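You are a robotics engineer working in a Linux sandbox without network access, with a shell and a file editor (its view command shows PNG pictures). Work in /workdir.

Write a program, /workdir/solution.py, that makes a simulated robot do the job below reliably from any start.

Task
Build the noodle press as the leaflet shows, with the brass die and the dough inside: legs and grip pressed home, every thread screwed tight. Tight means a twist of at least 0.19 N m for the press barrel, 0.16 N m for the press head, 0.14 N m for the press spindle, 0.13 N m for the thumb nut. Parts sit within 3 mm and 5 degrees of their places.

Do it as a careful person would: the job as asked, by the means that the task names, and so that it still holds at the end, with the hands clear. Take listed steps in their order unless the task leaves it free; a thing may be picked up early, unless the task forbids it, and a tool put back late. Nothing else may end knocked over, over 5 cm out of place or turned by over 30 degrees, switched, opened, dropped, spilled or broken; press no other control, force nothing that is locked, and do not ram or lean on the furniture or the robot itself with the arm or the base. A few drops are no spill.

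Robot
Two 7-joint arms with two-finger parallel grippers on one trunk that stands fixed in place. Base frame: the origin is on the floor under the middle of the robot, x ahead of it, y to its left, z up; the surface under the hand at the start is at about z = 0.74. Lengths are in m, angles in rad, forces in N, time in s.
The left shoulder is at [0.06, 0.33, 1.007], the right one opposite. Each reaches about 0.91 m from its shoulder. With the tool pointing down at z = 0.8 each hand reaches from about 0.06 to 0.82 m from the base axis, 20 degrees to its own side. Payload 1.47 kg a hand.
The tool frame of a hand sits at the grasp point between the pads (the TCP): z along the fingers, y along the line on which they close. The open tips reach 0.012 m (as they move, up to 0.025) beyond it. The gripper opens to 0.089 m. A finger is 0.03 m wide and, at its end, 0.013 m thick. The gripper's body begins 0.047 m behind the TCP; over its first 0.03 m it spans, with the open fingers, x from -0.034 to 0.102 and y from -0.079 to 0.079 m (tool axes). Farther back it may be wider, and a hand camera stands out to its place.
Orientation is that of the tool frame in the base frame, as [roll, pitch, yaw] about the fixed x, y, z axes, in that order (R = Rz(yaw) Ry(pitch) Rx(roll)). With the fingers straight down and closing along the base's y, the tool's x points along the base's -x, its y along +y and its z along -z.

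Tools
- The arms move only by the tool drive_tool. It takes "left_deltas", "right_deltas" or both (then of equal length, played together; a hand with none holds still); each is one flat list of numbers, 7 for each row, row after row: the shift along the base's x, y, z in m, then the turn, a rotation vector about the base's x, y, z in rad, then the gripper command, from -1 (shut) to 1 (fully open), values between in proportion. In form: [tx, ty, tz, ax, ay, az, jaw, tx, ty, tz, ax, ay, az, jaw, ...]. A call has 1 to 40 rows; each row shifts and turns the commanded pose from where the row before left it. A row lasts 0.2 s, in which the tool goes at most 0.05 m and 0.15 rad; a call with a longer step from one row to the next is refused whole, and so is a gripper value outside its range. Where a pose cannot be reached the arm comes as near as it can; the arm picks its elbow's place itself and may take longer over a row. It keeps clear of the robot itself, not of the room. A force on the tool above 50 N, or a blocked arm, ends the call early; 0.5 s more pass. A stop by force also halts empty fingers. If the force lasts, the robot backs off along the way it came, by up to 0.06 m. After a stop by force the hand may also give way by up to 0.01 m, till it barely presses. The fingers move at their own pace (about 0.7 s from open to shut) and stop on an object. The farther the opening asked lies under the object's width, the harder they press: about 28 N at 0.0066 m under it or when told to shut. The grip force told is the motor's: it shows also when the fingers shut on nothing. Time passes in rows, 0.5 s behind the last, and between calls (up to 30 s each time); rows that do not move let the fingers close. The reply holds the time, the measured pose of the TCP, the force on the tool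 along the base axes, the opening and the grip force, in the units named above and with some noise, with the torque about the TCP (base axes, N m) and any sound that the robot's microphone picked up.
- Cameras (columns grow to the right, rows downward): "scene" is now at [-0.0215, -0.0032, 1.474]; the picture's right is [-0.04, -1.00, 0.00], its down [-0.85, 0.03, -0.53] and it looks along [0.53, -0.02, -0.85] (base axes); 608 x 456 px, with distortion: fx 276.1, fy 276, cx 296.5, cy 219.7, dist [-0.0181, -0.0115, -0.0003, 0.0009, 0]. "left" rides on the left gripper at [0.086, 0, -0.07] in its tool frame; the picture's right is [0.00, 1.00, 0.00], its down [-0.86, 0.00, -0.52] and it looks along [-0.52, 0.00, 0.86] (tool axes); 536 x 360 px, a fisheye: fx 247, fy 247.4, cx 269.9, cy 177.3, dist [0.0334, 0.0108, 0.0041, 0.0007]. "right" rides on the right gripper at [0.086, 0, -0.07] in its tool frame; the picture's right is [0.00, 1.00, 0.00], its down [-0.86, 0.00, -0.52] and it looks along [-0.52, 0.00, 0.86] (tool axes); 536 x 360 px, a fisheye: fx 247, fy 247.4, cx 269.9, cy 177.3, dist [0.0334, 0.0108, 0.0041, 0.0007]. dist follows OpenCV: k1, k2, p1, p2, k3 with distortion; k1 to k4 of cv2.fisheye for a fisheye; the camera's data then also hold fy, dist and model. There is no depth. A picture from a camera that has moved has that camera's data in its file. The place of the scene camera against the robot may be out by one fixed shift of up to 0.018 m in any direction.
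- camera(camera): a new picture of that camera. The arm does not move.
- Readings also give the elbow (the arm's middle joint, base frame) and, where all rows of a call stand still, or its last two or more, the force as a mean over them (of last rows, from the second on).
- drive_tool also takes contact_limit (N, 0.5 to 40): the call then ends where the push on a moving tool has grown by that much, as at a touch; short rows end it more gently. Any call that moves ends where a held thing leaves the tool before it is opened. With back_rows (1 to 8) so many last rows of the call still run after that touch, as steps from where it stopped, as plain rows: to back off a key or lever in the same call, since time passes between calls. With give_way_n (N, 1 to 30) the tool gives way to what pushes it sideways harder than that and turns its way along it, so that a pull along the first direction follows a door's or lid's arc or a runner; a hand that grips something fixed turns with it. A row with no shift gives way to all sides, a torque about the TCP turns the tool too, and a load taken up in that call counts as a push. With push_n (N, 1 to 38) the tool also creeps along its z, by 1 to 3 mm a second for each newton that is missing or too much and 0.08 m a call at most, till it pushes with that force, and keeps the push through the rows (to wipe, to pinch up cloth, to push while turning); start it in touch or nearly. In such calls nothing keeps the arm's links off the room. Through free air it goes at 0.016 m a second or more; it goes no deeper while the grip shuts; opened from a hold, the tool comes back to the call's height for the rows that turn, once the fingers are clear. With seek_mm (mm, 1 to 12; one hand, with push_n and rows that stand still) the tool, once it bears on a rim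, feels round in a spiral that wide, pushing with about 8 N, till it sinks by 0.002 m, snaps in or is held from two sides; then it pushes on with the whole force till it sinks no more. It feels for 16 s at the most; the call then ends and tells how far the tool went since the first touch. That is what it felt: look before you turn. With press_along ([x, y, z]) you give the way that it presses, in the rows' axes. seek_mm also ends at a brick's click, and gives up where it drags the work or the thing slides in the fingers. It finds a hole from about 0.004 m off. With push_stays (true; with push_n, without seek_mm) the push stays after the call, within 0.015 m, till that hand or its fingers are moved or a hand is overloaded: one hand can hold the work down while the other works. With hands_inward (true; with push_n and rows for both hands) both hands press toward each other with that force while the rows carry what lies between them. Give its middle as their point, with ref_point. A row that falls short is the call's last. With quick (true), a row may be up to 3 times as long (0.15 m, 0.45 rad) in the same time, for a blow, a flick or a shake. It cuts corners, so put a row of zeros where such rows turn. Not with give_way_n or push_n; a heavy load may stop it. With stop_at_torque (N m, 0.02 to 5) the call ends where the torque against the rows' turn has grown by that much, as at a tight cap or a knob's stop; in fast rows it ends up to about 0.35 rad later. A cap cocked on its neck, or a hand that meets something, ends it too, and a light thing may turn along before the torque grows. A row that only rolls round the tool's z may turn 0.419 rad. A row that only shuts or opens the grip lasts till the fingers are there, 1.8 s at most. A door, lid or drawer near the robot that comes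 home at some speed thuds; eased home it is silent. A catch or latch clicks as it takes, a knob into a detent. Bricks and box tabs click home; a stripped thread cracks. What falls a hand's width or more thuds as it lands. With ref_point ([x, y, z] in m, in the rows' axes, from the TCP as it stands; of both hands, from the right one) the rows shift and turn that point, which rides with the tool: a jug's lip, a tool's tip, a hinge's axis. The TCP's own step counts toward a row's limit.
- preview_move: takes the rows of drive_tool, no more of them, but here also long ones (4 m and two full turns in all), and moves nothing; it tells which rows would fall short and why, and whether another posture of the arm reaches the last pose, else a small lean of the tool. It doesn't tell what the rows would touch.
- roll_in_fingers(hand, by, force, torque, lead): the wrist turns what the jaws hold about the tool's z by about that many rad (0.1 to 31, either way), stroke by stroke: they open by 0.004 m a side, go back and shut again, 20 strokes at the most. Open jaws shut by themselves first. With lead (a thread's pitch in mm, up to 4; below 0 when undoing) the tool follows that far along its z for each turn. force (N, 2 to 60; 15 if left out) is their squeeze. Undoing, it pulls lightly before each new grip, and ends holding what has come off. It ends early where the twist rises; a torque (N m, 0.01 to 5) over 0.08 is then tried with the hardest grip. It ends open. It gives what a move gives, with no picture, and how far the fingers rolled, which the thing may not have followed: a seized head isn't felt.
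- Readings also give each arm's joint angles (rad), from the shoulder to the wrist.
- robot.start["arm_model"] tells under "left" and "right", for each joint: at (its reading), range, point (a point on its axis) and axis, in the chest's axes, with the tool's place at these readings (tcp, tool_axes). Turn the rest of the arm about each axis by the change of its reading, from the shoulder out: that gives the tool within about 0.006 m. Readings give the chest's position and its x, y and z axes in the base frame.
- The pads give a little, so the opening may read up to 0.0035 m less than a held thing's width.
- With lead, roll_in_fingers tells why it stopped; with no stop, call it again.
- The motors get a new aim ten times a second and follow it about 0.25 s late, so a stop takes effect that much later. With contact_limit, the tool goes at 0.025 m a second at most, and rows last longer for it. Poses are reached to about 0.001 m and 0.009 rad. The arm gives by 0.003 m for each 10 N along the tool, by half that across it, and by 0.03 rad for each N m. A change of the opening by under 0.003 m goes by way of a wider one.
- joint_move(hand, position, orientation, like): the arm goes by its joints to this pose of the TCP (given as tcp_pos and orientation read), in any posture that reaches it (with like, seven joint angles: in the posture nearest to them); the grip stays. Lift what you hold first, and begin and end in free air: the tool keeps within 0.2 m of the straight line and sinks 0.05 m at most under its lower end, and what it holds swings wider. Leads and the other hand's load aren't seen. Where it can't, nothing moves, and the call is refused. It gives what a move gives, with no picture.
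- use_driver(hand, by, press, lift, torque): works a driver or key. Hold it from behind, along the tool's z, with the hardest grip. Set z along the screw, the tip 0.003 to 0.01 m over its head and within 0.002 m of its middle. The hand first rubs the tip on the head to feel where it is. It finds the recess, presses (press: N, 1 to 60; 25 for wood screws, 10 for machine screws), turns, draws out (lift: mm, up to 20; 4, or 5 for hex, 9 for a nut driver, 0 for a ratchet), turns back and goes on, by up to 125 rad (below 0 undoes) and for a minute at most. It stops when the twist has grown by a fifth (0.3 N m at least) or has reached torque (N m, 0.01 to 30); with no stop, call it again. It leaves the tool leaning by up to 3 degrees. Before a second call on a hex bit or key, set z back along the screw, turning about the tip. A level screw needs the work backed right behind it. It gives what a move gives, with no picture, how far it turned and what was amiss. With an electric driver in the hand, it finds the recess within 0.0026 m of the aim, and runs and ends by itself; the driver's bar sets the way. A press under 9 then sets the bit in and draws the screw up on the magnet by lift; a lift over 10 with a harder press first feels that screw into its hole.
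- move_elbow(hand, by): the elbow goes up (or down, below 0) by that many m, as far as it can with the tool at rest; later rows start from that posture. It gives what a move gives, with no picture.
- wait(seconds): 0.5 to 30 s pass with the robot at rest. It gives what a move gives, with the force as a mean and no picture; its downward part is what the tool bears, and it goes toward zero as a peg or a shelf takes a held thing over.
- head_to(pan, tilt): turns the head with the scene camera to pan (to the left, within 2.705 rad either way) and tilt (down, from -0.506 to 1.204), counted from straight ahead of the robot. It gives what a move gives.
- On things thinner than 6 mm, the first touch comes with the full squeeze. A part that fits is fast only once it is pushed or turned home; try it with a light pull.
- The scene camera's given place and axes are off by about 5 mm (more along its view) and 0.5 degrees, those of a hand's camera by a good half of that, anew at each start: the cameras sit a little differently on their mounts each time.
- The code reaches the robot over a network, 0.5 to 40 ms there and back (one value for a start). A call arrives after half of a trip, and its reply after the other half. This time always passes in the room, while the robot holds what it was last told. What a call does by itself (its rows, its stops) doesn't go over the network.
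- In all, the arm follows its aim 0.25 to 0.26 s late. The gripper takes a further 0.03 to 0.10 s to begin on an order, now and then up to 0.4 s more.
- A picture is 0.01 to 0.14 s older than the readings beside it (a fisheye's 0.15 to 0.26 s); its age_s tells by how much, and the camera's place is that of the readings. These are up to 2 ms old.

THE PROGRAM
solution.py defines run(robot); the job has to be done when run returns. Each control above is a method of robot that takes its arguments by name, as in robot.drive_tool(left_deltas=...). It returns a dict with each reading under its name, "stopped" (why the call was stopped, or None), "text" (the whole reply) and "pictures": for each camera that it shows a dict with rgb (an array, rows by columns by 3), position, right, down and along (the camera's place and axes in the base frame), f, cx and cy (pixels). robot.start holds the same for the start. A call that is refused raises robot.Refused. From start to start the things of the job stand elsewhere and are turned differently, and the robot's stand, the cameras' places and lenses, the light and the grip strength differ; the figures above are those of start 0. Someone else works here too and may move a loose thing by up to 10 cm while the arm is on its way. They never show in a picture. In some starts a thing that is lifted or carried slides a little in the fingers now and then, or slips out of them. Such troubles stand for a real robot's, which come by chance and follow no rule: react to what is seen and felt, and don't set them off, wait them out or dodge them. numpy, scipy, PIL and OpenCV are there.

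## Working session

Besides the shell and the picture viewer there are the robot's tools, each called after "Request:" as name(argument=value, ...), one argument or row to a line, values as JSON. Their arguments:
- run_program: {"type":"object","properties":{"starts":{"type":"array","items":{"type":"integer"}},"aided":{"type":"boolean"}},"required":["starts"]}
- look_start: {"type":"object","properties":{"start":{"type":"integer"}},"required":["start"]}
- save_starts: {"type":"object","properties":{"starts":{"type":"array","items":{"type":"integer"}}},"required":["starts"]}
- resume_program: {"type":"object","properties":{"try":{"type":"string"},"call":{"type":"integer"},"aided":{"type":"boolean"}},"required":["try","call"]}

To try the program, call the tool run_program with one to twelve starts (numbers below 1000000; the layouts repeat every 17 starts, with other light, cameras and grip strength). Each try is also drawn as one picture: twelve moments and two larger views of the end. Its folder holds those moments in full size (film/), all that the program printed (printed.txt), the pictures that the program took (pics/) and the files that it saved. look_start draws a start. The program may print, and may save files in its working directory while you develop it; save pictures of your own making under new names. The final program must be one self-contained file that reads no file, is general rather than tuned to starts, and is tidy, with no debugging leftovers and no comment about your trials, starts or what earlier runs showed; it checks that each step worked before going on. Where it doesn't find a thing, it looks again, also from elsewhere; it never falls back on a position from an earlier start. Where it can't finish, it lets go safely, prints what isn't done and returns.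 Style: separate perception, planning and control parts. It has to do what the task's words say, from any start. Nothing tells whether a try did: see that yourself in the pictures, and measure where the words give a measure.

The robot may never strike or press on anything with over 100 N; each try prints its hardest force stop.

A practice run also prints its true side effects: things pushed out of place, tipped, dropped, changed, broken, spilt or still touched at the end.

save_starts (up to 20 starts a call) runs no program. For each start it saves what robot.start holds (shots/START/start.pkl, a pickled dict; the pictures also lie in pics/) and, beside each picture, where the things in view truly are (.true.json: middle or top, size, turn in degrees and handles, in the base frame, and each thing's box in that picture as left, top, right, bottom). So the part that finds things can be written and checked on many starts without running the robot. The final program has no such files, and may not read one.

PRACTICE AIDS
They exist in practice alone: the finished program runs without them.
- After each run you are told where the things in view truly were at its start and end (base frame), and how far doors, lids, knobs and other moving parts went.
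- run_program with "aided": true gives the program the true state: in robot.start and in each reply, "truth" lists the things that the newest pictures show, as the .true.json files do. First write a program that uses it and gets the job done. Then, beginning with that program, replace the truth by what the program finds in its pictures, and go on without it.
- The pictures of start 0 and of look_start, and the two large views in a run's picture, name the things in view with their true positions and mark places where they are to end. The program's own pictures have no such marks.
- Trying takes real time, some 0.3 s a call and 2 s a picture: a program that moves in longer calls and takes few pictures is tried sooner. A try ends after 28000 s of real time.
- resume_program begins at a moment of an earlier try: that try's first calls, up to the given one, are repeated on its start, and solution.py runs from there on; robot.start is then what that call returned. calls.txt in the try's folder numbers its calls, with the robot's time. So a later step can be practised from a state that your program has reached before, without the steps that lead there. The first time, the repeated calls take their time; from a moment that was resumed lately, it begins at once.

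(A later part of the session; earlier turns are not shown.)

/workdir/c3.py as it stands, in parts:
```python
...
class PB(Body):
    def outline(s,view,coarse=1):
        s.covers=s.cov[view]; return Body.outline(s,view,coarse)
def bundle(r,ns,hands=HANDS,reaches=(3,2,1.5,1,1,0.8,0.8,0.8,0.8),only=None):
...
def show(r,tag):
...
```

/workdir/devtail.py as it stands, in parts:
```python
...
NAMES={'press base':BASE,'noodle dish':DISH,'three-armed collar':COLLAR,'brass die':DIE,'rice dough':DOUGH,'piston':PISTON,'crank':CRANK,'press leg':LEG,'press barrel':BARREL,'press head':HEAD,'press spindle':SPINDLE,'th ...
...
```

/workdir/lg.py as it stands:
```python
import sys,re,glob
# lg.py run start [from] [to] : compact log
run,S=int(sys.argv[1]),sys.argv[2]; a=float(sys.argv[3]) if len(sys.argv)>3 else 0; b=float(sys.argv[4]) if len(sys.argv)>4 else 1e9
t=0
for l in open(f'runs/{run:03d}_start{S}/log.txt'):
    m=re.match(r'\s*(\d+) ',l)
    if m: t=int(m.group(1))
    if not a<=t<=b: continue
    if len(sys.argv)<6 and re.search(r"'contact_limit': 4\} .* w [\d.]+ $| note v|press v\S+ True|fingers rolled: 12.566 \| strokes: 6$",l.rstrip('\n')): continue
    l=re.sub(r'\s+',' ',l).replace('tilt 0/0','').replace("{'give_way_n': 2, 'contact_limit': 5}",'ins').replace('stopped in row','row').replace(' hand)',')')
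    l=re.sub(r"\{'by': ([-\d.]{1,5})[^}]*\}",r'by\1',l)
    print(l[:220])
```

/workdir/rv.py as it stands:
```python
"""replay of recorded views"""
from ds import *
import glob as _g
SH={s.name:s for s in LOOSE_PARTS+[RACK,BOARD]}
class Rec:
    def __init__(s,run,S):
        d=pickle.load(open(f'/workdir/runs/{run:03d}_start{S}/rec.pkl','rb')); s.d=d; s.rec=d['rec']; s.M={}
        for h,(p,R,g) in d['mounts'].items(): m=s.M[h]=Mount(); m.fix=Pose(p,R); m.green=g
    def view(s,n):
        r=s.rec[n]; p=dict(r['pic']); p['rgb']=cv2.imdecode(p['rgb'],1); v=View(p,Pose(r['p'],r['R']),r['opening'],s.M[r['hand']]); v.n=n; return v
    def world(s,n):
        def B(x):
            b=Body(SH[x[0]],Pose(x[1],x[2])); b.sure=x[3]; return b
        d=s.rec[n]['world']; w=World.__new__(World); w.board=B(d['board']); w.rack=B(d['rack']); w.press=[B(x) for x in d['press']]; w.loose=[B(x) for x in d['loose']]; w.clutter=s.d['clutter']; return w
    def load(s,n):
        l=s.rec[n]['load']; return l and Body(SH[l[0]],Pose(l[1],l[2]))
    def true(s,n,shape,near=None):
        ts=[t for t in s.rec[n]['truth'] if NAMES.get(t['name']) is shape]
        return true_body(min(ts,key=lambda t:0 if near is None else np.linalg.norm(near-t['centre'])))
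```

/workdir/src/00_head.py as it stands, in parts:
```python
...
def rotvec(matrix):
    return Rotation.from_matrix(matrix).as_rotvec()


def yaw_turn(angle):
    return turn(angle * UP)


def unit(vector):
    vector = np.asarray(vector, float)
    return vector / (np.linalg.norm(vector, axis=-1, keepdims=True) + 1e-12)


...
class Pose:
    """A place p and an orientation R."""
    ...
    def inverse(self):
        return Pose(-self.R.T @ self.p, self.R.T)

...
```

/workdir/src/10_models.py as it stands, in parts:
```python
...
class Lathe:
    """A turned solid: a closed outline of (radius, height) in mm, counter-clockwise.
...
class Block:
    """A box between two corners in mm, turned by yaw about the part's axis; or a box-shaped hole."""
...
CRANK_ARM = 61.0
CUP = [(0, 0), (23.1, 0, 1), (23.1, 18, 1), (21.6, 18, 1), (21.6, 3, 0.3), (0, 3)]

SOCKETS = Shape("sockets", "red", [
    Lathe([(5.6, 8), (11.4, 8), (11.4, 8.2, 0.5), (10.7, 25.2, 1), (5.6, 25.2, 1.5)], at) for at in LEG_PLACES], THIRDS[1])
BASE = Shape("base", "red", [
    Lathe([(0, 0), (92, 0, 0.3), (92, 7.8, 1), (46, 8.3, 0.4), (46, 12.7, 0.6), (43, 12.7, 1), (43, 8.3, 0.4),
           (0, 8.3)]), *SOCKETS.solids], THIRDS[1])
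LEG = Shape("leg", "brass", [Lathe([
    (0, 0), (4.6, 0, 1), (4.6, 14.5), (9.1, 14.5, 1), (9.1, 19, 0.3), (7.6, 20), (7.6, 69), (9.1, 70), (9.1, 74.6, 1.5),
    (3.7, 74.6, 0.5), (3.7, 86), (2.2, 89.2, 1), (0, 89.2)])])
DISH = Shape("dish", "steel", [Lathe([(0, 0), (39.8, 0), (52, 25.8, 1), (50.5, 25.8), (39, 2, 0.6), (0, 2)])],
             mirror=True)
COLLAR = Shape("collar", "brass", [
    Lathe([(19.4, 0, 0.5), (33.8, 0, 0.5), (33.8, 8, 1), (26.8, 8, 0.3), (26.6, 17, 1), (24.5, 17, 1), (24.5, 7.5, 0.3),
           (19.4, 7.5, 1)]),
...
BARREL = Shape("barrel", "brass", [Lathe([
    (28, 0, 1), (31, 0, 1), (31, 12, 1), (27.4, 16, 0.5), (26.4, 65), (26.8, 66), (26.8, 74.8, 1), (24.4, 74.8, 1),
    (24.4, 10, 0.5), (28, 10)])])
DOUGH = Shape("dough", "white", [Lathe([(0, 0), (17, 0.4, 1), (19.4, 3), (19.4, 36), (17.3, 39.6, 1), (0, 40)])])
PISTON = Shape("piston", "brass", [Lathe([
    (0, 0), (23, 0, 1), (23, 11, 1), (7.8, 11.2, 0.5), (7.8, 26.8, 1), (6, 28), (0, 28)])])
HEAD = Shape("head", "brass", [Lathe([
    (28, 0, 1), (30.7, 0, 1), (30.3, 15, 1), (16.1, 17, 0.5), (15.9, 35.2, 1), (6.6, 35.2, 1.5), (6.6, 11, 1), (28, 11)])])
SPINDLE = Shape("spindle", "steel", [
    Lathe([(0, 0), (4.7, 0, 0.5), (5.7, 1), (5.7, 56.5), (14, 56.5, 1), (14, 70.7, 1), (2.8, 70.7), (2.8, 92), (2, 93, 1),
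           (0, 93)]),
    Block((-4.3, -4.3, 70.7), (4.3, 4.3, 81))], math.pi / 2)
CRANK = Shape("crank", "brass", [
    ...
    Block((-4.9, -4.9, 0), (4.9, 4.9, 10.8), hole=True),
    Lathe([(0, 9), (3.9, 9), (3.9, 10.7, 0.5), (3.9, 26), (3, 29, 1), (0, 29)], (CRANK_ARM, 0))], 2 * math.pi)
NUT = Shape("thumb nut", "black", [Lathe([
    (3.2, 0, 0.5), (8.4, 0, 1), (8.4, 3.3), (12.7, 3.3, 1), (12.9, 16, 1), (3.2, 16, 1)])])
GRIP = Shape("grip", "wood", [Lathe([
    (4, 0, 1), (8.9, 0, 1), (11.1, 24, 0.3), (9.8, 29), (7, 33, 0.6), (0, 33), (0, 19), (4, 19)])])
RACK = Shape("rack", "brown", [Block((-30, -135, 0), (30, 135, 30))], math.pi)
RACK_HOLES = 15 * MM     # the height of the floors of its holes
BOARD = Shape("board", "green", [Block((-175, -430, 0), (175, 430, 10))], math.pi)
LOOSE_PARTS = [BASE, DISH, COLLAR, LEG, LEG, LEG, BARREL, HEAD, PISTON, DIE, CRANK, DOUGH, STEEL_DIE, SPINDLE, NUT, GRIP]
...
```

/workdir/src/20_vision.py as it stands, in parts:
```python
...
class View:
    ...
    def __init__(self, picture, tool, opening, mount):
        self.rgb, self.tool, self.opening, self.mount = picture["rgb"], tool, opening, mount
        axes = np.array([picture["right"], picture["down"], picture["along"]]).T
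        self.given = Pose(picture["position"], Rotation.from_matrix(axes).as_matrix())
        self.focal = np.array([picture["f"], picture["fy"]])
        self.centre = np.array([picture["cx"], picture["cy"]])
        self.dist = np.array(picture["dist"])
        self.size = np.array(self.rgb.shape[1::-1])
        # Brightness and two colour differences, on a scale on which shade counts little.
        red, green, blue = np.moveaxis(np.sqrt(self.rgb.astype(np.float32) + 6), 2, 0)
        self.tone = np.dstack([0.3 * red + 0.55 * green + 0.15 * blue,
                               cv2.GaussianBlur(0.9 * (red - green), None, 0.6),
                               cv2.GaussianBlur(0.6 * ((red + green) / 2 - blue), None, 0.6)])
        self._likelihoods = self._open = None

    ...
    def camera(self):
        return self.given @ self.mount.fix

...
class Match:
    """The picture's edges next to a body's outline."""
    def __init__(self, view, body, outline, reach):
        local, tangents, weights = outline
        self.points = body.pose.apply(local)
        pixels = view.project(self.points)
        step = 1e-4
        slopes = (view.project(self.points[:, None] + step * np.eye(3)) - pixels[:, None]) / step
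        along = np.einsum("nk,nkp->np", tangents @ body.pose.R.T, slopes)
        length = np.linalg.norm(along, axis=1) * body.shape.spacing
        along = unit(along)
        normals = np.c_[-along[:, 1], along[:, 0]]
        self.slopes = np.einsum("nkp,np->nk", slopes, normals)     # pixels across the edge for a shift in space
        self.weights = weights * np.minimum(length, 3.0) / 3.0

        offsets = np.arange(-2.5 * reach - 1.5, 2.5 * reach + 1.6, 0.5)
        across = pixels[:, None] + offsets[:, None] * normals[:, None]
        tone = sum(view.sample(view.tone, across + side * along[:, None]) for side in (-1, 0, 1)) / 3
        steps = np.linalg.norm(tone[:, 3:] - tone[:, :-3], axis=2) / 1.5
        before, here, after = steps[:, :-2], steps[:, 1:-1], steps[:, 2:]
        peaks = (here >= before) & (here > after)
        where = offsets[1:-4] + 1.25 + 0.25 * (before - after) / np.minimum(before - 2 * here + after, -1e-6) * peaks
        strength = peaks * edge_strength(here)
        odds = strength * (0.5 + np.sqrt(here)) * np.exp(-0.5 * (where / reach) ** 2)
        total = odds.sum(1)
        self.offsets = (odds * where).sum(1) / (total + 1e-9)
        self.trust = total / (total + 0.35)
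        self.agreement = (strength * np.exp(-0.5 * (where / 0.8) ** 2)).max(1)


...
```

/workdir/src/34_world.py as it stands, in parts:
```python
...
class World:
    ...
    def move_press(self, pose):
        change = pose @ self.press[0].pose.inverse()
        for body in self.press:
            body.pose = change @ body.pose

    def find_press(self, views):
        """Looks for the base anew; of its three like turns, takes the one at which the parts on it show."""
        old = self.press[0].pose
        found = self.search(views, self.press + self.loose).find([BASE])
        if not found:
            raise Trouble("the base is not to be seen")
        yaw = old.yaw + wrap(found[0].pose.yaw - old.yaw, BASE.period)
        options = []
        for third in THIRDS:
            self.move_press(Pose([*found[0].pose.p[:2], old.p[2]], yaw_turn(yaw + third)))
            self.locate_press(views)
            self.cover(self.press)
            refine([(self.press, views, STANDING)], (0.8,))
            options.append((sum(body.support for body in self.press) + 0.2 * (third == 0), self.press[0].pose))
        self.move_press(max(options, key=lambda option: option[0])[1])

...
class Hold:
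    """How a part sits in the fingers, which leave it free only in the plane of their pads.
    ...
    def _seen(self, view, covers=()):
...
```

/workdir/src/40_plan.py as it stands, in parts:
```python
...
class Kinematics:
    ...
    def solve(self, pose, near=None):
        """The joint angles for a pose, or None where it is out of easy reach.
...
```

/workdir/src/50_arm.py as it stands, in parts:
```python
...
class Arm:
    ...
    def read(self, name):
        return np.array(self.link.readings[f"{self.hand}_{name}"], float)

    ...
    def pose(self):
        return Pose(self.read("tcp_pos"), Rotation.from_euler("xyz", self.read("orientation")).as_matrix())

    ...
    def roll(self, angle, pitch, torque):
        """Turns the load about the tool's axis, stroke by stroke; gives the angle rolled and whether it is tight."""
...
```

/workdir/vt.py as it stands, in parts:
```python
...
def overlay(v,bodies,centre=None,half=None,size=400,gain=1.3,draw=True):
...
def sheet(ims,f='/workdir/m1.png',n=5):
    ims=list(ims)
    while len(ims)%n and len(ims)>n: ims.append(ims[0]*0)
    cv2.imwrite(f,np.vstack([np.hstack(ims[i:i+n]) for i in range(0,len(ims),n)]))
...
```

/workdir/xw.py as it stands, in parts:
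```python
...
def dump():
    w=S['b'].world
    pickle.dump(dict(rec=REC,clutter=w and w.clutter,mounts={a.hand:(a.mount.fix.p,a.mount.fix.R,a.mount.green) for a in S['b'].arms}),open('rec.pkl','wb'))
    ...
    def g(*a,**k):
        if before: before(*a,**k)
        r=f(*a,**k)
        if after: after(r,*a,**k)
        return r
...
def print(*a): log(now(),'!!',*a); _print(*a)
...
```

```bash
cd /workdir; export OMP_NUM_THREADS=1 OPENBLAS_NUM_THREADS=1; python3 - <<'E'
import numpy as np
reach=1
offsets = np.arange(-2.5 * reach - 1.5, 2.5 * reach + 1.6, 0.5)
tone=np.tanh((offsets-0.1)/0.8)[None,:,None]
steps = np.linalg.norm(tone[:, 3:] - tone[:, :-3], axis=2) / 1.5
before, here, after = steps[:, :-2], steps[:, 1:-1], steps[:, 2:]
peaks = (here >= before) & (here > after)
where = offsets[1:-4] + 1.25 + 0.25 * (before - after) / np.minimum(before - 2 * here + after, -1e-6) * peaks
print('edge at 0.1 found at',where[peaks])
E
sed -i 's/where = offsets\[1:-4\] + 1.25/where = offsets[1:-4] + 0.75/' src/20_vision.py
python3 c4.py 7 0 > o1.txt 2>&1 & python3 c4.py 16 3 > o2.txt 2>&1; wait; cat o1.txt o2.txt;python3 c3.py 7 0 > o1.txt 2>&1 & python3 c3.py 16 3 > o2.txt 2>&1; wait; cat o1.txt o2.txt
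```

```text
edge at 0.1 found at [0.60650486]
7
   l p [ 4.  -0.3  2. ] r [-0.36 -0.22  0.26] scale% -0.06 k1% -0.00 c [-0. -0.]
   r p [ 0.2  1.7 -0.7] r [-0.06  0.12  0.12] scale% -0.07 k1% -0.00 c [-0. -0.]
   l p [ 4.  -0.4  2. ] r [-0.22 -0.24  0.25] scale% -0.00 k1% -0.10 c [-0.13 -0.67]
   r p [ 0.1  1.7 -0.6] r [ 0.08 -0.17  0.12] scale% -0.07 k1% -0.05 c [-1.34 -0.62]
0
   l p [ 0.3 -0.1 -5.1] r [0.07 0.1  0.17] scale% -0.12 k1% -0.00 c [-0. -0.]
   r p [ 0.3  2.8 -2.1] r [-0.23  0.01 -0.04] scale% -0.10 k1% -0.00 c [-0. -0.]
   l p [ 0.3 -0.2 -5. ] r [ 0.31 -0.01  0.16] scale% -0.07 k1% -0.08 c [-0.53 -1.14]
   r p [ 0.2  2.7 -2. ] r [-0.11 -0.1  -0.04] scale% -0.08 k1% -0.05 c [-0.5  -0.56]
16
   l p [-0.7 -1.1  1.4] r [-0.16 -0.08 -0.23] scale% -0.13 k1% -0.00 c [-0. -0.]
   r p [ 0.1 -2.9 -1.6] r [-0.22  0.34 -0.18] scale% -0.12 k1% -0.00 c [-0. -0.]
   l p [-0.8 -1.2  1.4] r [ 0.03 -0.19 -0.24] scale% -0.10 k1% -0.07 c [-0.53 -0.95]
   r p [ 0.1 -3.2 -1.6] r [ 0.12  0.33 -0.17] scale% -0.04 k1% -0.11 c [-0.01 -1.64]
3
   l p [-0.2 -0.8 -1.6] r [-0.23  0.3   0.04] scale% -0.10 k1% -0.00 c [-0. -0.]
   r p [ 1.5  1.7 -3.9] r [-0.02  0.11 -0.05] scale% -0.04 k1% 0.00 c [ 0. -0.]
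   l p [-0.3 -0.9 -1.6] r [-0.04  0.08  0.03] scale% -0.08 k1% -0.02 c [-1.05 -0.9 ]
   r p [ 1.6  1.5 -3.9] r [ 0.14  0.35 -0.05] scale% -0.01 k1% -0.03 c [ 1.1  -0.77]
7 as run l [4.7 1.  1.4] [-0.24 -0.31  0.26] r [ 1.9  2.6 -1.6] [ 0.03 -0.02  0.07] | in hand y: [ 0.8  0.8 -1.5] [ 0.1  1.4 -1.5] 
   survey l [4.5 0.7 1.7] [-0.28 -0.3   0.3 ] r [ 1.6  2.5 -1.6] [0.02 0.   0.11] | in hand y: [ 1.   0.6 -1.3] [ 0.1  1.1 -1.4] 
   all    l [ 4.  -0.3  1.8] [-0.37 -0.22  0.25] r [ 0.4  1.7 -1. ] [-0.06  0.1   0.09] | in hand y: [ 1.7  0.3 -1. ] [ 0.3  0.2 -0.5] 
0 as run l [ 0.1  1.  -5.8] [0.18 0.12 0.22] r [ 1.3  3.5 -3.4] [-0.11 -0.06 -0.09] | in hand y: [ 1.3  0.1 -1.7] [-0.1  1.3 -1.4] 
   survey l [-0.2  1.3 -5.8] [0.23 0.15 0.26] r [ 1.3  3.8 -3.5] [-0.08 -0.08 -0.07] | in hand y: [ 1.2 -0.1 -1.9] [-0.2  1.2 -1.5] 
   all    l [ 0.3 -0.1 -5.3] [0.07 0.1  0.17] r [ 0.2  3.7 -2.1] [-0.1   0.03 -0.05] | in hand y: [ 1.5  0.3 -0.8] [-0.7  0.3 -0.5] 
16 as run l [-0.2 -0.4  0.7] [-0.11 -0.12 -0.33] r [ 1.1 -0.2 -2.3] [ 0.06  0.24 -0.2 ] | in hand y: [ 0.8  0.6 -1.7] [ 0.2  0.8 -1.4] 
   survey l [-0.4 -0.3  0.3] [-0.1 -0.1 -0.3] r [ 1.2 -0.4 -2.6] [ 0.06  0.21 -0.15] | in hand y: [ 0.8  0.4 -2. ] [ 0.5  0.8 -1.5] 
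   all    l [-0.6 -1.1  1. ] [-0.17 -0.1  -0.23] r [ 0.1 -2.8 -2. ] [-0.21  0.32 -0.21] | in hand y: [ 1.   0.1 -1.1] [ 1.7  0.  -0.1] 
3 as run l [ 0.2 -0.1 -2.3] [-0.14  0.29  0.01] r [ 2.   2.  -4.4] [ 0.01  0.09 -0.11] | in hand y: [ 1.5  0.2 -2. ] [ 0.8  0.5 -1.9] 
   survey l [-0.  -0.1 -2.2] [-0.14  0.31  0.03] r [ 1.6  2.  -4.3] [ 0.01  0.1  -0.07] | in hand y: [ 1.4 -0.  -1.8] [ 0.8  0.2 -1.8] 
   all    l [-0.2 -0.9 -1.9] [-0.26  0.3   0.04] r [ 1.5  1.6 -4. ] [-0.04  0.11 -0.06] | in hand y: [ 1.4 -0.2 -1. ] [ 0.9  0.1 -1.5] 
```

```bash
cd /workdir; export OMP_NUM_THREADS=1 OPENBLAS_NUM_THREADS=1; python3 - <<'E'
def sub(f,a,b):
    s=open(f).read(); assert s.count(a)==1,(f,a,s.count(a)); open(f,'w').write(s.replace(a,b))
sub('src/20_vision.py','''self.centre = np.array([picture["cx"], picture["cy"]])''','''self.centre = np.array([picture["cx"], picture["cy"]]) - 0.5     # pixels are counted from their middles here''')
sub('src/34_world.py','''        change = pose @ self.press[0].pose.inverse()
        for body in self.press:
''','''        old = self.press[0].pose
        change = Pose([*pose.p[:2], old.p[2]], yaw_turn(pose.yaw)) @ Pose(old.p, yaw_turn(old.yaw)).inverse()
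        for body in self.press:
''')
E
cat > c5.py <<'E'
from c3 import *
def rows(r,B,acc):
    for b in B:
        sh=b.shape
        for v in b.cov:
            d=np.linalg.norm(v.camera.p-b.middle)
            if d>0.26 and sh not in (BOARD,RACK): continue
            o=b.outline(v)
            if len(o[0])<4: continue
            m=Match(v,b,o,1.0); sl=m.slopes@b.pose.R
            for i,(p,t) in enumerate(zip(o[0],o[1])):
                key=None
                for so in sh.solids:
                    if isinstance(so,Lathe):
                        q=p[:2]-so.at; rz=np.array([np.hypot(*q),p[2]]); k=np.linalg.norm(so.outline-rz,axis=1).argmin()
                        if abs(t[2])<1e-6 and np.linalg.norm(so.outline[k]-rz)<1e-6: key=f'C({rz[0]*1e3:.1f},{rz[1]*1e3:.1f})'; rad=unit(q); break
                        if abs(t[2])>0.3:
                            for a,c in zip(so.outline,np.roll(so.outline,-1,0)):
                                if c[1]-a[1]>0.002 and a[1]<rz[1]<c[1] and abs(np.interp(rz[1],[a[1],c[1]],[a[0],c[0]])-rz[0])<1e-6: key=f'F({a[0]*1e3:.1f},{a[1]*1e3:.0f}..)'; rad=unit(q)
                if key is None and sh in (BOARD,RACK) and abs(t[2])<0.5:
                    ax=int(abs(t[0])>0.5); key=f'E{"xy"[ax]} z{p[2]*1e3:.0f}'; rad=np.eye(2)[ax]*np.sign(p[ax])
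                if key: acc.setdefault(sh.name,{}).setdefault(key,[]).append((sl[i,:2]@rad,sl[i,2],m.offsets[i],m.trust[i]*m.weights[i],m.agreement[i]))
if sys.argv[1]=='show':
    acc={}
    for f in ('t0.pkl','t1.pkl'):
        for s,d in pickle.load(open(f,'rb')).items():
            for k,a in d.items(): acc.setdefault(s,{}).setdefault(k,[]).extend(a)
    for s,d in acc.items():
        out=[]
        for k,a in sorted(d.items(),key=lambda x:(x[0][0],float(re.findall(r'[\d.]+',x[0])[-1].rstrip('.')))):
            a=np.array(a); J=a[:,:2]*1e-3; w=a[:,3]
            if len(a)<25: continue
            if k[0]=='F': J[:,1]=0
            x=np.linalg.solve(J.T@(J*w[:,None])+np.eye(2)*1,J.T@(w*a[:,2]))
            out.append(f'{k} {x[0]:+.2f}'+(f',{x[1]:+.2f}' if k[0]!='F' else '')+f' a{a[:,4].mean():.1f}'.replace('0.','.'))
        print(s,':','; '.join(out))
else:
    acc={}
    for S in map(int,sys.argv[2:]):
        r=Rec(23,S); B=bundle(r,range(min(len(r.rec),62 if S!=2 else 40)),reaches=(2,1.5,1,1,0.8,0.8)); rows(r,B,acc); show(r,S)
    pickle.dump(acc,open(f't{sys.argv[1]}.pkl','wb'))
E
python3 c5.py 0 7 0 2 > o1.txt 2>&1 & python3 c5.py 1 16 3 4 > o2.txt 2>&1; wait; cat o1.txt o2.txt; python3 c5.py show
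```

```text
numpy/_core/fromnumeric.py:3860: RuntimeWarning: Mean of empty slice.
  return _methods._mean(a, axis=axis, dtype=dtype,
numpy/_core/_methods.py:144: RuntimeWarning: invalid value encountered in scalar divide
  ret = ret.dtype.type(ret / rcount)
7 l [ 3.9 -0.4  1.8] [-0.27 -0.32  0.25] r [ 0.4  1.8 -0.9] [ 0.07 -0.01  0.1 ] | in hand y: [ 1.7  0.3 -0.9] [ 0.2  0.2 -0.5] 
0 l [ 0.3 -0.1 -5.3] [0.17 0.   0.15] r [ 0.2  3.4 -2.1] [-0.04 -0.08 -0.05] | in hand y: [ 1.5  0.3 -0.7] [-0.5  0.3 -0.4] 
2 l [ 0.8 -0.3 -2.4] [-0.04  0.2   0.5 ] r [-1.4  5.6  5. ] [ 0.19 -0.01 -0.16] | in hand y: [ 0.9 -0.2 -1.3] nan 
16 l [-0.6 -1.2  1. ] [-0.08 -0.21 -0.23] r [ 0.2 -2.5 -1.9] [-0.06  0.19 -0.21] | in hand y: [ 1.1  0.1 -1.1] [ 1.5  0.1 -0.1] 
3 l [-0.2 -0.9 -1.8] [-0.15  0.19  0.03] r [ 1.6  1.5 -4. ] [ 0.05 -0.02 -0.06] | in hand y: [ 1.4 -0.2 -1. ] [ 0.9  0.1 -1.4] 
4 l [ 1.7  0.9 -2.8] [-0.25  0.1   0.06] r [ 1.1  0.1 -2.8] [ 0.14 -0.21 -0.21] | in hand y: [ 1.9  0.3 -1.1] [-0.   0.3 -0.1] 
board : Ey z0 +0.04,+2.20 a.5; Ex z0 +0.34,+3.50 a.5; Ey z10 -0.15,-0.23 a.7; Ex z10 -0.14,-0.60 a.8
rack : Ey z0 +0.16,+1.10 a.8; Ex z0 -0.12,+0.16 a.8; Ey z30 +0.05,+0.07 a.8; Ex z30 +0.02,-0.25 a.8
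base : C(92.0,0.0) -0.18,+0.78 a.6; C(92.0,7.8) +0.13,+0.13 a.8; C(11.4,8.2) +0.10,+1.13 a.6; C(46.0,8.3) +0.18,+0.61 a.7; C(43.0,8.3) +0.08,-0.31 a.5; C(46.0,12.7) -0.02,+0.23 a.6; C(43.0,12.7) -0.15,+0.61 a.7; C(10.7,25.2) -0.22,+0.63 a.5; C(5.6,25.2) -0.23,+0.25 a.5; F(92.0,0..) +0.06 a.9; F(11.4,8..) -0.02 a.7; F(46.0,8..) -0.01 a.7
head : C(30.7,0.0) -0.05,+0.07 a.8; C(6.6,11.0) -0.31,-0.46 a.5; C(30.3,15.0) -0.12,+0.01 a.9; C(16.1,17.0) +0.04,-0.22 a.5; C(15.9,35.2) -0.11,+0.33 a.7; C(6.6,35.2) +0.01,-0.34 a.4; F(30.7,0..) -0.15 a.7; F(16.1,17..) +0.11 a.7
collar : C(19.4,0.0) -0.01,+0.19 a.7; C(33.8,0.0) -0.15,-0.23 a.7; C(4.6,0.0) +0.32,-0.18 a.4; C(11.0,0.0) -0.25,+0.03 a.6; C(24.5,7.5) -0.06,+0.08 a.7; C(19.4,7.5) -0.21,+0.40 a.7; C(33.8,8.0) +0.27,-0.06 a.7; C(26.8,8.0) +0.10,+0.24 a.6; C(11.0,8.0) +0.00,-0.08 a.8; C(4.6,8.0) -0.12,+0.09 a.8; C(26.6,17.0) -0.01,+0.06 a.7; C(24.5,17.0) +0.07,+0.13 a.8; F(33.8,0..) +0.15 a.7; F(11.0,0..) -0.20 a.7; F(26.8,8..) +0.00 a.7
piston : C(23.0,0.0) -0.30,-0.14 a.4; C(23.0,11.0) -0.08,-0.31 a.7; C(7.8,11.2) -0.29,+0.40 a.4; C(7.8,26.8) -0.03,+0.29 a.7; F(23.0,0..) -0.30 a.5; F(7.8,11..) -0.05 a.8
thumb nut : C(8.4,0.0) +0.13,+0.20 a.8; C(12.7,3.3) -0.11,+0.07 a.7; C(12.9,16.0) +0.11,+0.09 a.8; C(3.2,16.0) -0.21,+0.27 a.8; F(12.7,3..) +0.00 a.7
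brass die : C(23.1,0.0) +0.07,+1.09 a.6; C(21.6,3.0) -0.13,-0.26 a.6; C(23.1,18.0) +0.13,+0.01 a.7; C(21.6,18.0) +0.03,+0.13 a.8; F(23.1,0..) -0.06 a.7
crank : C(3.9,10.7) -0.31,+0.43 a.5; C(3.0,29.0) -0.11,+0.37 a.7; F(3.9,11..) -0.07 a.6; F(3.9,26..) -0.22 a.6
barrel : C(31.0,0.0) -0.39,-0.28 a.8; C(28.0,0.0) -0.08,+1.11 a.7; C(24.4,10.0) -0.37,-1.07 a.4; C(31.0,12.0) +0.13,-0.11 a.9; C(27.4,16.0) -0.10,-0.87 a.7; C(26.8,74.8) -0.19,-0.09 a.6; C(24.4,74.8) +0.40,+0.29 a.6; F(31.0,0..) -0.15 a.8; F(27.4,16..) -0.15 a.7; F(26.8,66..) +0.06 a.7
dough : C(17.0,0.4) -0.39,-0.18 a.3; C(17.3,39.6) +0.44,-0.41 a.6; F(19.4,3..) +0.29 a.7
spindle : C(4.7,0.0) -0.27,+0.12 a.5; C(14.0,56.5) +0.01,+0.35 a.6; C(14.0,70.7) +0.05,+0.25 a.8; C(2.0,93.0) +0.03,-0.30 a.6; F(5.7,1..) +0.20 a.7; F(14.0,56..) +0.04 a.7; F(2.8,71..) +0.10 a.6
leg : C(9.1,14.5) +0.19,+0.45 a.8; C(9.1,19.0) +0.37,-0.69 a.4; C(9.1,74.6) +0.18,+0.17 a.8; C(3.7,74.6) +0.01,+0.23 a.9; C(2.2,89.2) -0.14,+0.37 a.6; F(9.1,14..) +0.10 a.8; F(7.6,20..) +0.24 a.7; F(9.1,70..) +0.02 a.8; F(3.7,75..) +0.11 a.8; F(3.7,86..) +0.11 a.8
steel die : C(23.1,0.0) -0.14,-0.17 a.4; C(21.6,3.0) -0.05,+0.03 a.5; C(23.1,18.0) -0.05,+0.24 a.7; C(21.6,18.0) +0.22,+0.10 a.7
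grip : C(8.9,0.0) +0.05,+0.26 a.8; C(11.1,24.0) +0.20,+0.13 a.5; C(7.0,33.0) -0.09,+0.14 a.6; F(8.9,0..) +0.06 a.7; F(11.1,24..) +0.28 a.6; F(9.8,29..) -0.05 a.7
dish : C(39.0,2.0) +0.12,-0.00 a.3; C(52.0,25.8) +0.14,+0.07 a.6
```

```bash
cd /workdir; export OMP_NUM_THREADS=1 OPENBLAS_NUM_THREADS=1; python3 - <<'E'
def sub(f,a,b):
    s=open(f).read(); assert s.count(a)==1,(f,a,s.count(a)); open(f,'w').write(s.replace(a,b))
f='src/10_models.py'
sub(f,'Lathe([(5.6, 8), (11.4, 8), (11.4, 8.2, 0.5), (10.7, 25.2, 1), (5.6, 25.2, 1.5)], at)','Lathe([(5.4, 8), (11.4, 8), (11.4, 9, 0.4), (10.6, 25.8, 1), (5.4, 25.6, 1.5)], at)')
sub(f,'''(92, 0, 0.3), (92, 7.8, 1), (46, 8.3, 0.4), (46, 12.7, 0.6), (43, 12.7, 1), (43, 8.3, 0.4),
           (0, 8.3)])''','''(92, 0.5, 0.3), (92, 8, 1), (46, 8.6, 0.4), (46, 13, 0.6), (43, 13.2, 1), (43, 8, 0.4),
           (0, 8)])''')
sub(f,'''(4.6, 14.5), (9.1, 14.5, 1), (9.1, 19, 0.3), (7.6, 20), (7.6, 69), (9.1, 70), (9.1, 74.6, 1.5),
    (3.7, 74.6, 0.5), (3.7, 86), (2.2, 89.2, 1), (0, 89.2)])])''','''(4.6, 15), (9.3, 15, 1), (9.3, 18.6, 0.3), (7.9, 20), (7.9, 69), (9.2, 70), (9.2, 74.9, 1.5),
    (3.8, 74.9, 0.5), (3.8, 86), (2.2, 89.7, 1), (0, 89.7)])])''')
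sub(f,'(52, 25.8, 1), (50.5, 25.8)','(52.1, 25.9, 1), (50.5, 25.9)')
sub(f,'CUP = [(0, 0), (23.1, 0, 1), (23.1, 18, 1), (21.6, 18, 1), (21.6, 3, 0.3), (0, 3)]','CUP = [(0, 0), (23.1, 0.5, 1), (23.2, 18, 1), (21.7, 18.1, 1), (21.5, 2.8, 0.3), (0, 2.8)]')
sub(f,'''(28, 0, 1), (31, 0, 1), (31, 12, 1), (27.4, 16, 0.5), (26.4, 65), (26.8, 66), (26.8, 74.8, 1), (24.4, 74.8, 1),
    (24.4, 10, 0.5), (28, 10)]''','''(28, 0, 1), (30.8, 0, 1), (31, 12, 1), (27.2, 15.3, 0.5), (26.3, 65), (26.7, 66), (26.7, 74.9, 1), (24.6, 75, 1),
    (24.3, 9.5, 0.5), (28, 9.5)]''')
sub(f,'(17, 0.4, 1), (19.4, 3), (19.4, 36), (17.3, 39.6, 1)','(17, 0.4, 1), (19.7, 3), (19.7, 36), (17.7, 39.4, 1)')
sub(f,'(0, 0), (23, 0, 1), (23, 11, 1), (7.8, 11.2, 0.5), (7.8, 26.8, 1), (6, 28), (0, 28)','(0, 0), (22.7, 0, 1), (22.9, 10.8, 1), (7.7, 11.4, 0.5), (7.8, 27.1, 1), (6, 28), (0, 28)')
sub(f,'(28, 0, 1), (30.7, 0, 1), (30.3, 15, 1), (16.1, 17, 0.5), (15.9, 35.2, 1), (6.6, 35.2, 1.5), (6.6, 11, 1)','(28, 0, 1), (30.6, 0, 1), (30.2, 15, 1), (16.1, 17, 0.5), (15.9, 35.3, 1), (6.6, 35.1, 1), (6.4, 11, 1)')
sub(f,'''(4.7, 0, 0.5), (5.7, 1), (5.7, 56.5), (14, 56.5, 1), (14, 70.7, 1), (2.8, 70.7), (2.8, 92), (2, 93, 1),''','''(4.6, 0, 0.5), (5.9, 1), (5.9, 56.9), (14, 56.9, 1), (14, 71, 1), (2.9, 71), (2.9, 92), (2, 92.9, 1),''')
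sub(f,'Block((-4.3, -4.3, 70.7)','Block((-4.3, -4.3, 71)')
sub(f,'(3.9, 9), (3.9, 10.7, 0.5), (3.9, 26), (3, 29, 1), (0, 29)','(3.8, 9), (3.8, 11, 0.5), (3.8, 26), (2.9, 29.2, 1), (0, 29.2)')
sub(f,'(3.2, 0, 0.5), (8.4, 0, 1), (8.4, 3.3), (12.7, 3.3, 1), (12.9, 16, 1), (3.2, 16, 1)','(3.1, 0, 0.5), (8.5, 0, 1), (8.5, 3.3), (12.7, 3.3, 1), (13, 16, 1), (3.1, 16.1, 1)')
sub(f,'(4, 0, 1), (8.9, 0, 1), (11.1, 24, 0.3), (9.8, 29), (7, 33, 0.6), (0, 33)','(4, 0, 1), (9, 0, 1), (11.3, 24, 0.3), (9.9, 29), (7, 33.1, 0.6), (0, 33.1)')
sub(f,'Block((-175, -430, 0), (175, 430, 10))','Block((-175, -430, 0), (175, 430, 10), weight=0.4)')
sub(f,'(33.8, 0, 0.5), (33.8, 8, 1)','(33.8, 0, 0.5), (34, 8, 1)')
E
cat > c6.py <<'E'
from c3 import *
for S in map(int,sys.argv[1:]):
    r=Rec(23,S); B=bundle(r,range(min(len(r.rec),62 if S!=2 else 40)),reaches=(2,1.5,1,1,0.8,0.8)); show(r,S)
    for n,x in enumerate(r.rec):
        if x['load'] and ('insert' in x['where'] or 'put_down' in x['where']) and n<90:
            v=r.view(n); b=r.load(n); tp=b.pose; ts=[t for t in x['truth'] if NAMES.get(t['name']) is b.shape]
            h=Hold(b.shape,v.tool.inverse()@b.pose); g,s=h._seen(v)
            print('   ',x['hand'][0],n,b.shape.name[:5],'s%.2f'%s,((g.p-h.taken.p)*1e3).round(1),np.degrees(rotvec(g.R@h.taken.R.T)).round(1)[1],end=';')
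    print()
E
python3 c6.py 7 0 > o1.txt 2>&1 & python3 c6.py 16 4 > o2.txt 2>&1; wait; cat o1.txt o2.txt | sed 's/  */ /g'
```

```text
7 l [ 3.9 -0.3 1.8] [-0.27 -0.31 0.25] r [ 0.2 1.7 -0.9] [0.05 0.01 0.12] | in hand y: [ 1.1 0.2 -0.2] [ 0. 0.1 -0.1] 
 l 14 leg s0.77 [ 1.3 0.3 -0.2] -0.4; l 18 leg s0.74 [ 1. 0.3 -0.4] -0.1; l 22 leg s0.77 [ 0.5 0.2 -0.4] -0.5; l 29 dish s0.55 [0.5 2.4 0.7] -1.0; l 33 colla s0.76 [ 1. 0.3 -0.3] -0.4; r 37 brass s0.77 [ 1.6 0.2 -0.4] 0.7; r 41 barre s0.70 [ 0.1 0.1 -1.3] -0.8; r 45 dough s0.75 [ 1. 0. -0.1] -0.6; r 49 pisto s0.61 [-1.6 0.2 0.9] -0.3; r 53 head s0.73 [0.2 0.2 0.3] 1.2; l 57 spind s0.73 [ 1. -1. 0.4] 0.4; l 64 crank s0.81 [ 2.3 0.1 -0.9] -0.3; r 68 thumb s0.82 [-1.2 -0.1 0.6] -1.3; r 72 grip s0.75 [-0.7 0.2 -0.6] 0.3;
0 l [ 0.3 -0.1 -5.2] [0.17 0. 0.16] r [-0.1 3.1 -2. ] [-0.07 -0.05 -0.03] | in hand y: [ 1. 0.3 -0. ] [-0.6 0.1 0. ] 
 l 14 leg s0.74 [ 1.1 0.2 -0.7] -0.8; l 18 leg s0.78 [ 1. 0.4 -0.7] -1.2; l 22 leg s0.78 [0.5 0. 0.3] -0.8; l 29 dish s0.56 [-0.5 2.6 1.6] -0.4; l 33 colla s0.81 [ 1.5 0.2 -0.4] 0.3; r 37 brass s0.78 [-1.3 0.8 -0.2] -0.3; r 41 barre s0.72 [ 0. 0.2 -0.6] -0.2; r 45 dough s0.78 [-1.3 -0. -0.3] -1.5; r 49 pisto s0.61 [-0.4 0.2 1.6] 3.7; r 53 head s0.69 [-0.2 0.2 0.5] 1.1; l 57 spind s0.76 [-0.5 -0.1 -0. ] -0.4; l 66 crank s0.79 [-0.3 0.1 0. ] -0.0; r 70 thumb s0.83 [-1.3 -0.1 0.5] -1.5; r 74 grip s0.79 [ 2.1 0.5 -1.8] -0.9; r 77 grip s0.73 [-0.6 0.5 0.1] 0.1;
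16 l [-0.6 -1.1 1.1] [-0.06 -0.21 -0.23] r [ 0.1 -2.7 -1.9] [-0.08 0.22 -0.22] | in hand y: [ 0.3 0.2 -0.3] [1.3 0. 0.3] 
 l 14 leg s0.70 [0.2 0.2 0.5] 0.1; l 18 leg s0.71 [ 0.2 0.4 -1.4] -1.3; l 22 leg s0.73 [-0.2 -0.1 -0.6] -0.8; l 37 dish s0.42 [0.2 2. 1.8] 0.2; l 41 colla s0.76 [ 0.2 0.3 -0.3] -0.1; r 45 brass s0.68 [ 1.4 -0.4 -0.4] -0.1; r 49 barre s0.71 [ 1.6 0.4 -0.9] -0.2; r 53 dough s0.72 [1. 0.3 0.1] -1.0; r 64 pisto s0.60 [-0.6 -0. 2.4] -0.6; r 68 head s0.68 [ 1.9 0.3 -0.1] 0.9; l 72 spind s0.68 [-0.5 0.9 -0.3] -0.9; r 79 crank s0.75 [ 2.5 0.5 -0.2] -0.9; r 83 thumb s0.83 [ 0.9 -0.1 1.1] -1.1; r 87 grip s0.76 [1.3 0.3 0.4] 0.6;
4 l [ 1.7 0.9 -2.7] [-0.26 0.1 0.06] r [ 0.9 0.1 -2.6] [ 0.15 -0.18 -0.18] | in hand y: [0.8 0.3 0.3] [-0.3 0.2 0.4] 
 l 14 leg s0.63 [ 0.8 0.4 -0.4] -0.2; l 18 leg s0.66 [0.8 0.3 0.3] -0.4; l 22 leg s0.71 [-0. 0.2 0.8] -0.6; l 29 dish s0.49 [-0.5 2.5 0.9] -0.1; l 30 dish s0.48 [-0.7 0. 2.1] -0.4; l 31 dish s0.53 [0.5 0.2 1.6] 0.0; l 35 colla s0.62 [ 1. 0.5 -0.1] -0.1; r 39 brass s0.77 [-0.4 0.5 -0.3] -0.3; r 45 barre s0.70 [-0.7 0.4 -0.1] -0.3; r 49 dough s0.69 [ 0.4 -0.1 0.3] -0.7; r 55 pisto s0.61 [-2.7 -0.2 2.9] 2.3; r 58 pisto s0.60 [0.3 0. 1.9] 4.3; r 62 head s0.66 [-0.6 0.3 0.7] 1.0;
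```

```bash
cd /workdir; export OMP_NUM_THREADS=1 OPENBLAS_NUM_THREADS=1; python3 lg.py 23 3 330 470 | head -24; echo; python3 lg.py 23 4 160 260 | head -24;  python3 lg.py 23 4 400 500 | head -24; python3 lg.py 23 4 590 700 | head -24
```

```text
 342 #150 roll_ l by0.6 p [0.3802, 0.0199, 0.9082] F [1.6, -0.3, -0.1] w 0.0696 fingers rolled: 0.017 | strokes: 2 | stopped: the twist at the wrist rose to the torque asked for 
 344 fitted v42 barrel s0.77 shown 289 dz1.8 tilt0 err[ 0.5 -0.6 1.8]  
 344 #153 == dough right final c0.7 lean0 depth0 aside0 [ 0.412 -0.339 0.77 ] -> [0.38 0.02 0.894] real 762 
 355 confirm v43 dough True r0.62 err[ 0.7 0.5 -0. ]  
 359 closed w38.4 grip [ 0.5 0. -0.1] 
 365 held v45 s0.71 [0.6 0.1 0.2] [ 0.1 -0.1 0. ] nom err[0.6 0.6 0.5] tilt 1/1 
 370 #167 drive r ins p [0.3811, 0.0214, 0.9462] F [0.2, -0.3, -0.2] w 0.0384 
 372 fitted v46 dough s0.67 shown 30 dz7.4 tilt1 err[1.3 0.7 3.5] tilt 1/23 
 388 fitted v46,47,48,49 dough s0.47 shown 94 dz5.4 tilt1 err[1.4 0.5 1.5] tilt 1/23 
 388 !! Fitting the dough: it does not sit down in its place. 
 388 !! Fitting the dough: no hand can bring the dough to its place. 

 168 FIND v24,25,26 ['dish'] -> 1 
 dish r0.49 [0.39 0.369 0.763] err[ 0.7 1.4 -0.1]  
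 168 #84 == dish left final c0.4 lean0 depth0 aside0 [0.39 0.369 0.763] -> [0.479 0.02 0.76 ] real 395 
 177 confirm v27 dish True r0.51 err[ 1. -1.6 -0.1]  
 181 closed w4.2 grip [0.2 0. 1.4] 
 188 held v29 s0.54 [ 0.8 3.1 -2. ] [-4. 0.4 -0.2] nom err[ 2.4 -0.5 1.4] tilt 0/3 SLID err[-0.1 -1.1 2.2] tilt 4/3 
 191 #96 drive l ins p [0.4253, 0.0214, 0.7929] F [0.2, -0.4, 0.4] w 0.0042 row 6 (left): touch 
 208 #97 drive l {'push_n': 8, 'seek_mm': 3, 'press_along': [0, 0, -1]} p [0.4231, 0.0191, 0.7919] F [3.1, 0.0, 8.9] w 0.0042 the left tool went since the first touch: [-0.0021, -0.0024, -0.0009] 
 211 held v30 s0.46 [ 0.8 3. -2.4] [-3.8 0.6 -0.3] nom err[2. 0.3 1.6] tilt 4/1 SLID err[-0.7 -0.2 2.6] tilt 0/1 
 214 #102 drive l ins p [0.4245, 0.0201, 0.7928] F [-0.8, 0.2, 0.3] w 0.0042 row 4 (left): touch 
 232 #103 drive l {'push_n': 8, 'seek_mm': 3, 'press_along': [0, 0, -1]} p [0.4261, 0.0183, 0.7918] F [2.6, -2.2, 5.2] w 0.0042 the left tool went since the first touch: [0.0013, -0.0018, -0.0006] 
 235 held v31 s0.52 [-1.5 1.2 2. ] [-2.2 -0.1 0. ] nom err[2.6 0.1 1.8] tilt 4/1 SLID err[ 3.1 1.7 -0.4] tilt 1/1 
 239 #108 drive l ins p [0.4234, 0.0186, 0.7948] F [0.0, -0.7, 0.0] w 0.0042 row 7 (left): touch 
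 242 fitted v32 dish s0.67 shown 112 dz0.1 tilt2 err[ 1.5 1.4 -1.2] tilt 2/2 
 242 #111 == collar left final c-0.7 lean0 depth0 aside0 [0.43 0.21 0.758] -> [0.479 0.02 0.837] real 622 
 248 confirm v33 collar True r0.69 err[-1.3 -0.1 0.5]  dyaw -0.0 
 252 closed w53.9 grip [-0.7 0. -0.3] 
 257 held v35 s0.58 [-0.3 0.2 0.4] [ 0. 0.2 -0. ] nom err[-1.3 0.1 0.1]  dyaw -0.2 
 403 #170 roll_ r by0.6 p [0.4804, 0.02, 0.909] F [0.0, -0.8, 0.3] w 0.0696 fingers rolled: 0.14 | strokes: 2 | stopped: the twist at the wrist rose to the torque asked for 
 406 fitted v46 barrel s0.76 shown 290 dz2.1 tilt0 err[1.3 0.3 2.2]  
 406 #173 == dough right final c0.8 lean0 depth0 aside0 [ 0.366 -0.406 0.77 ] -> [0.481 0.02 0.894] real 998 
 414 confirm v47 dough True r0.53 err[ 0.6 -0.2 -0. ]  
 418 closed w39.3 grip [-0.4 0. -0.2] 
 425 held v49 s0.63 [ 0.4 0.3 -0.3] [ 0.1 -0.1 -0. ] nom err[ 0.8 0.7 -0.2] tilt 0/1 
 430 #186 drive r ins p [0.4822, 0.0199, 0.9472] F [-0.2, 0.5, 0.0] w 0.0393 
 432 fitted v50 dough s0.70 shown 26 dz0.7 tilt2 err[-0.2 -0.1 0.9] tilt 2/0 
 444 FIND v51,52,53 ['piston'] -> 1 
 piston r0.67 [ 0.324 -0.343 0.763] err[ 0.9 -0.1 1.7] tilt 14/20 
 444 #196 == piston right RELAY c-0.0 lean-15 depth4 aside0 [ 0.324 -0.343 0.763] -> [ 0.612 -0.101 0.75 ] real 1070 
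 460 confirm v54 piston True r0.71 err[ 1.6 -0. 1.7] tilt 17/20 
 464 closed w15.4 grip [-0.5 0. -0.7] 
 470 held v55 s0.58 [-2.7 -0. 1.4] [ 0.9 0.8 -0.2] nom err[0.3 1.7 1.4] tilt 0/3 SLID err[ 0.6 -1.5 0.7] tilt 1/3 
 472 #207 drive r {'contact_limit': 2} p [0.6103, -0.0919, 0.7924] F [-0.1, 0.0, -1.8] w 0.0154 row 5 (right): touch 
 474 #209 == piston right final c1.2 lean0 depth0 aside0 [ 0.611 -0.101 0.764] -> [0.481 0.02 0.903] real 1119 
 481 confirm v56 piston True r0.74 err[-0.5 -0.8 -0. ]  
 485 closed w15.7 grip [ 0.7 0. -0.3] 
 490 held v58 s0.61 [ 1.3 -0.2 -1.3] [-0.3 1.8 -0. ] nom err[-0.6 0.1 -0.5] tilt 0/1 SLID err[-0.3 0.9 0.8] tilt 2/1 
 494 #222 drive r ins p [0.4807, 0.02, 0.9442] F [-0.7, 0.7, -1.6] w 0.0157 
 497 fitted v59 piston s0.68 shown 70 dz0.8 tilt0 err[0.5 0.2 1. ]  
 497 #225 == head right final c-1.2 lean0 depth0 aside0 [ 0.547 -0.349 0.768] -> [0.481 0.02 0.915] real 1167 
 591 fitted v63 head s0.76 shown 220 dz0.4 tilt1 err[ 0.3 -0. 0.7] tilt 1/0 
 651 FIND v64..75 ['spindle'] -> 1 
 spindle r0.51 [0.313 0.276 0.787] err[-0.1 -0.3 0.5]  dyaw -21.5 
 678 FIND v76,77,78 ['spindle'] -> 0 
```

```bash
cd /workdir; export OMP_NUM_THREADS=1 OPENBLAS_NUM_THREADS=1; python3 - <<'E'
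from rv import *
ims=[]
for S,ns in ((2,(24,25,27)),(7,(24,27)),(16,(27,)),(4,(27,29,30,31))):
    r=Rec(23,S)
    for n in ns:
        v=r.view(n); w=r.world(n); b=r.load(n) or r.true(n,DISH); ims.append(overlay(v,[b],size=300))
sheet(ims)
E
```

```text
(no output)
```

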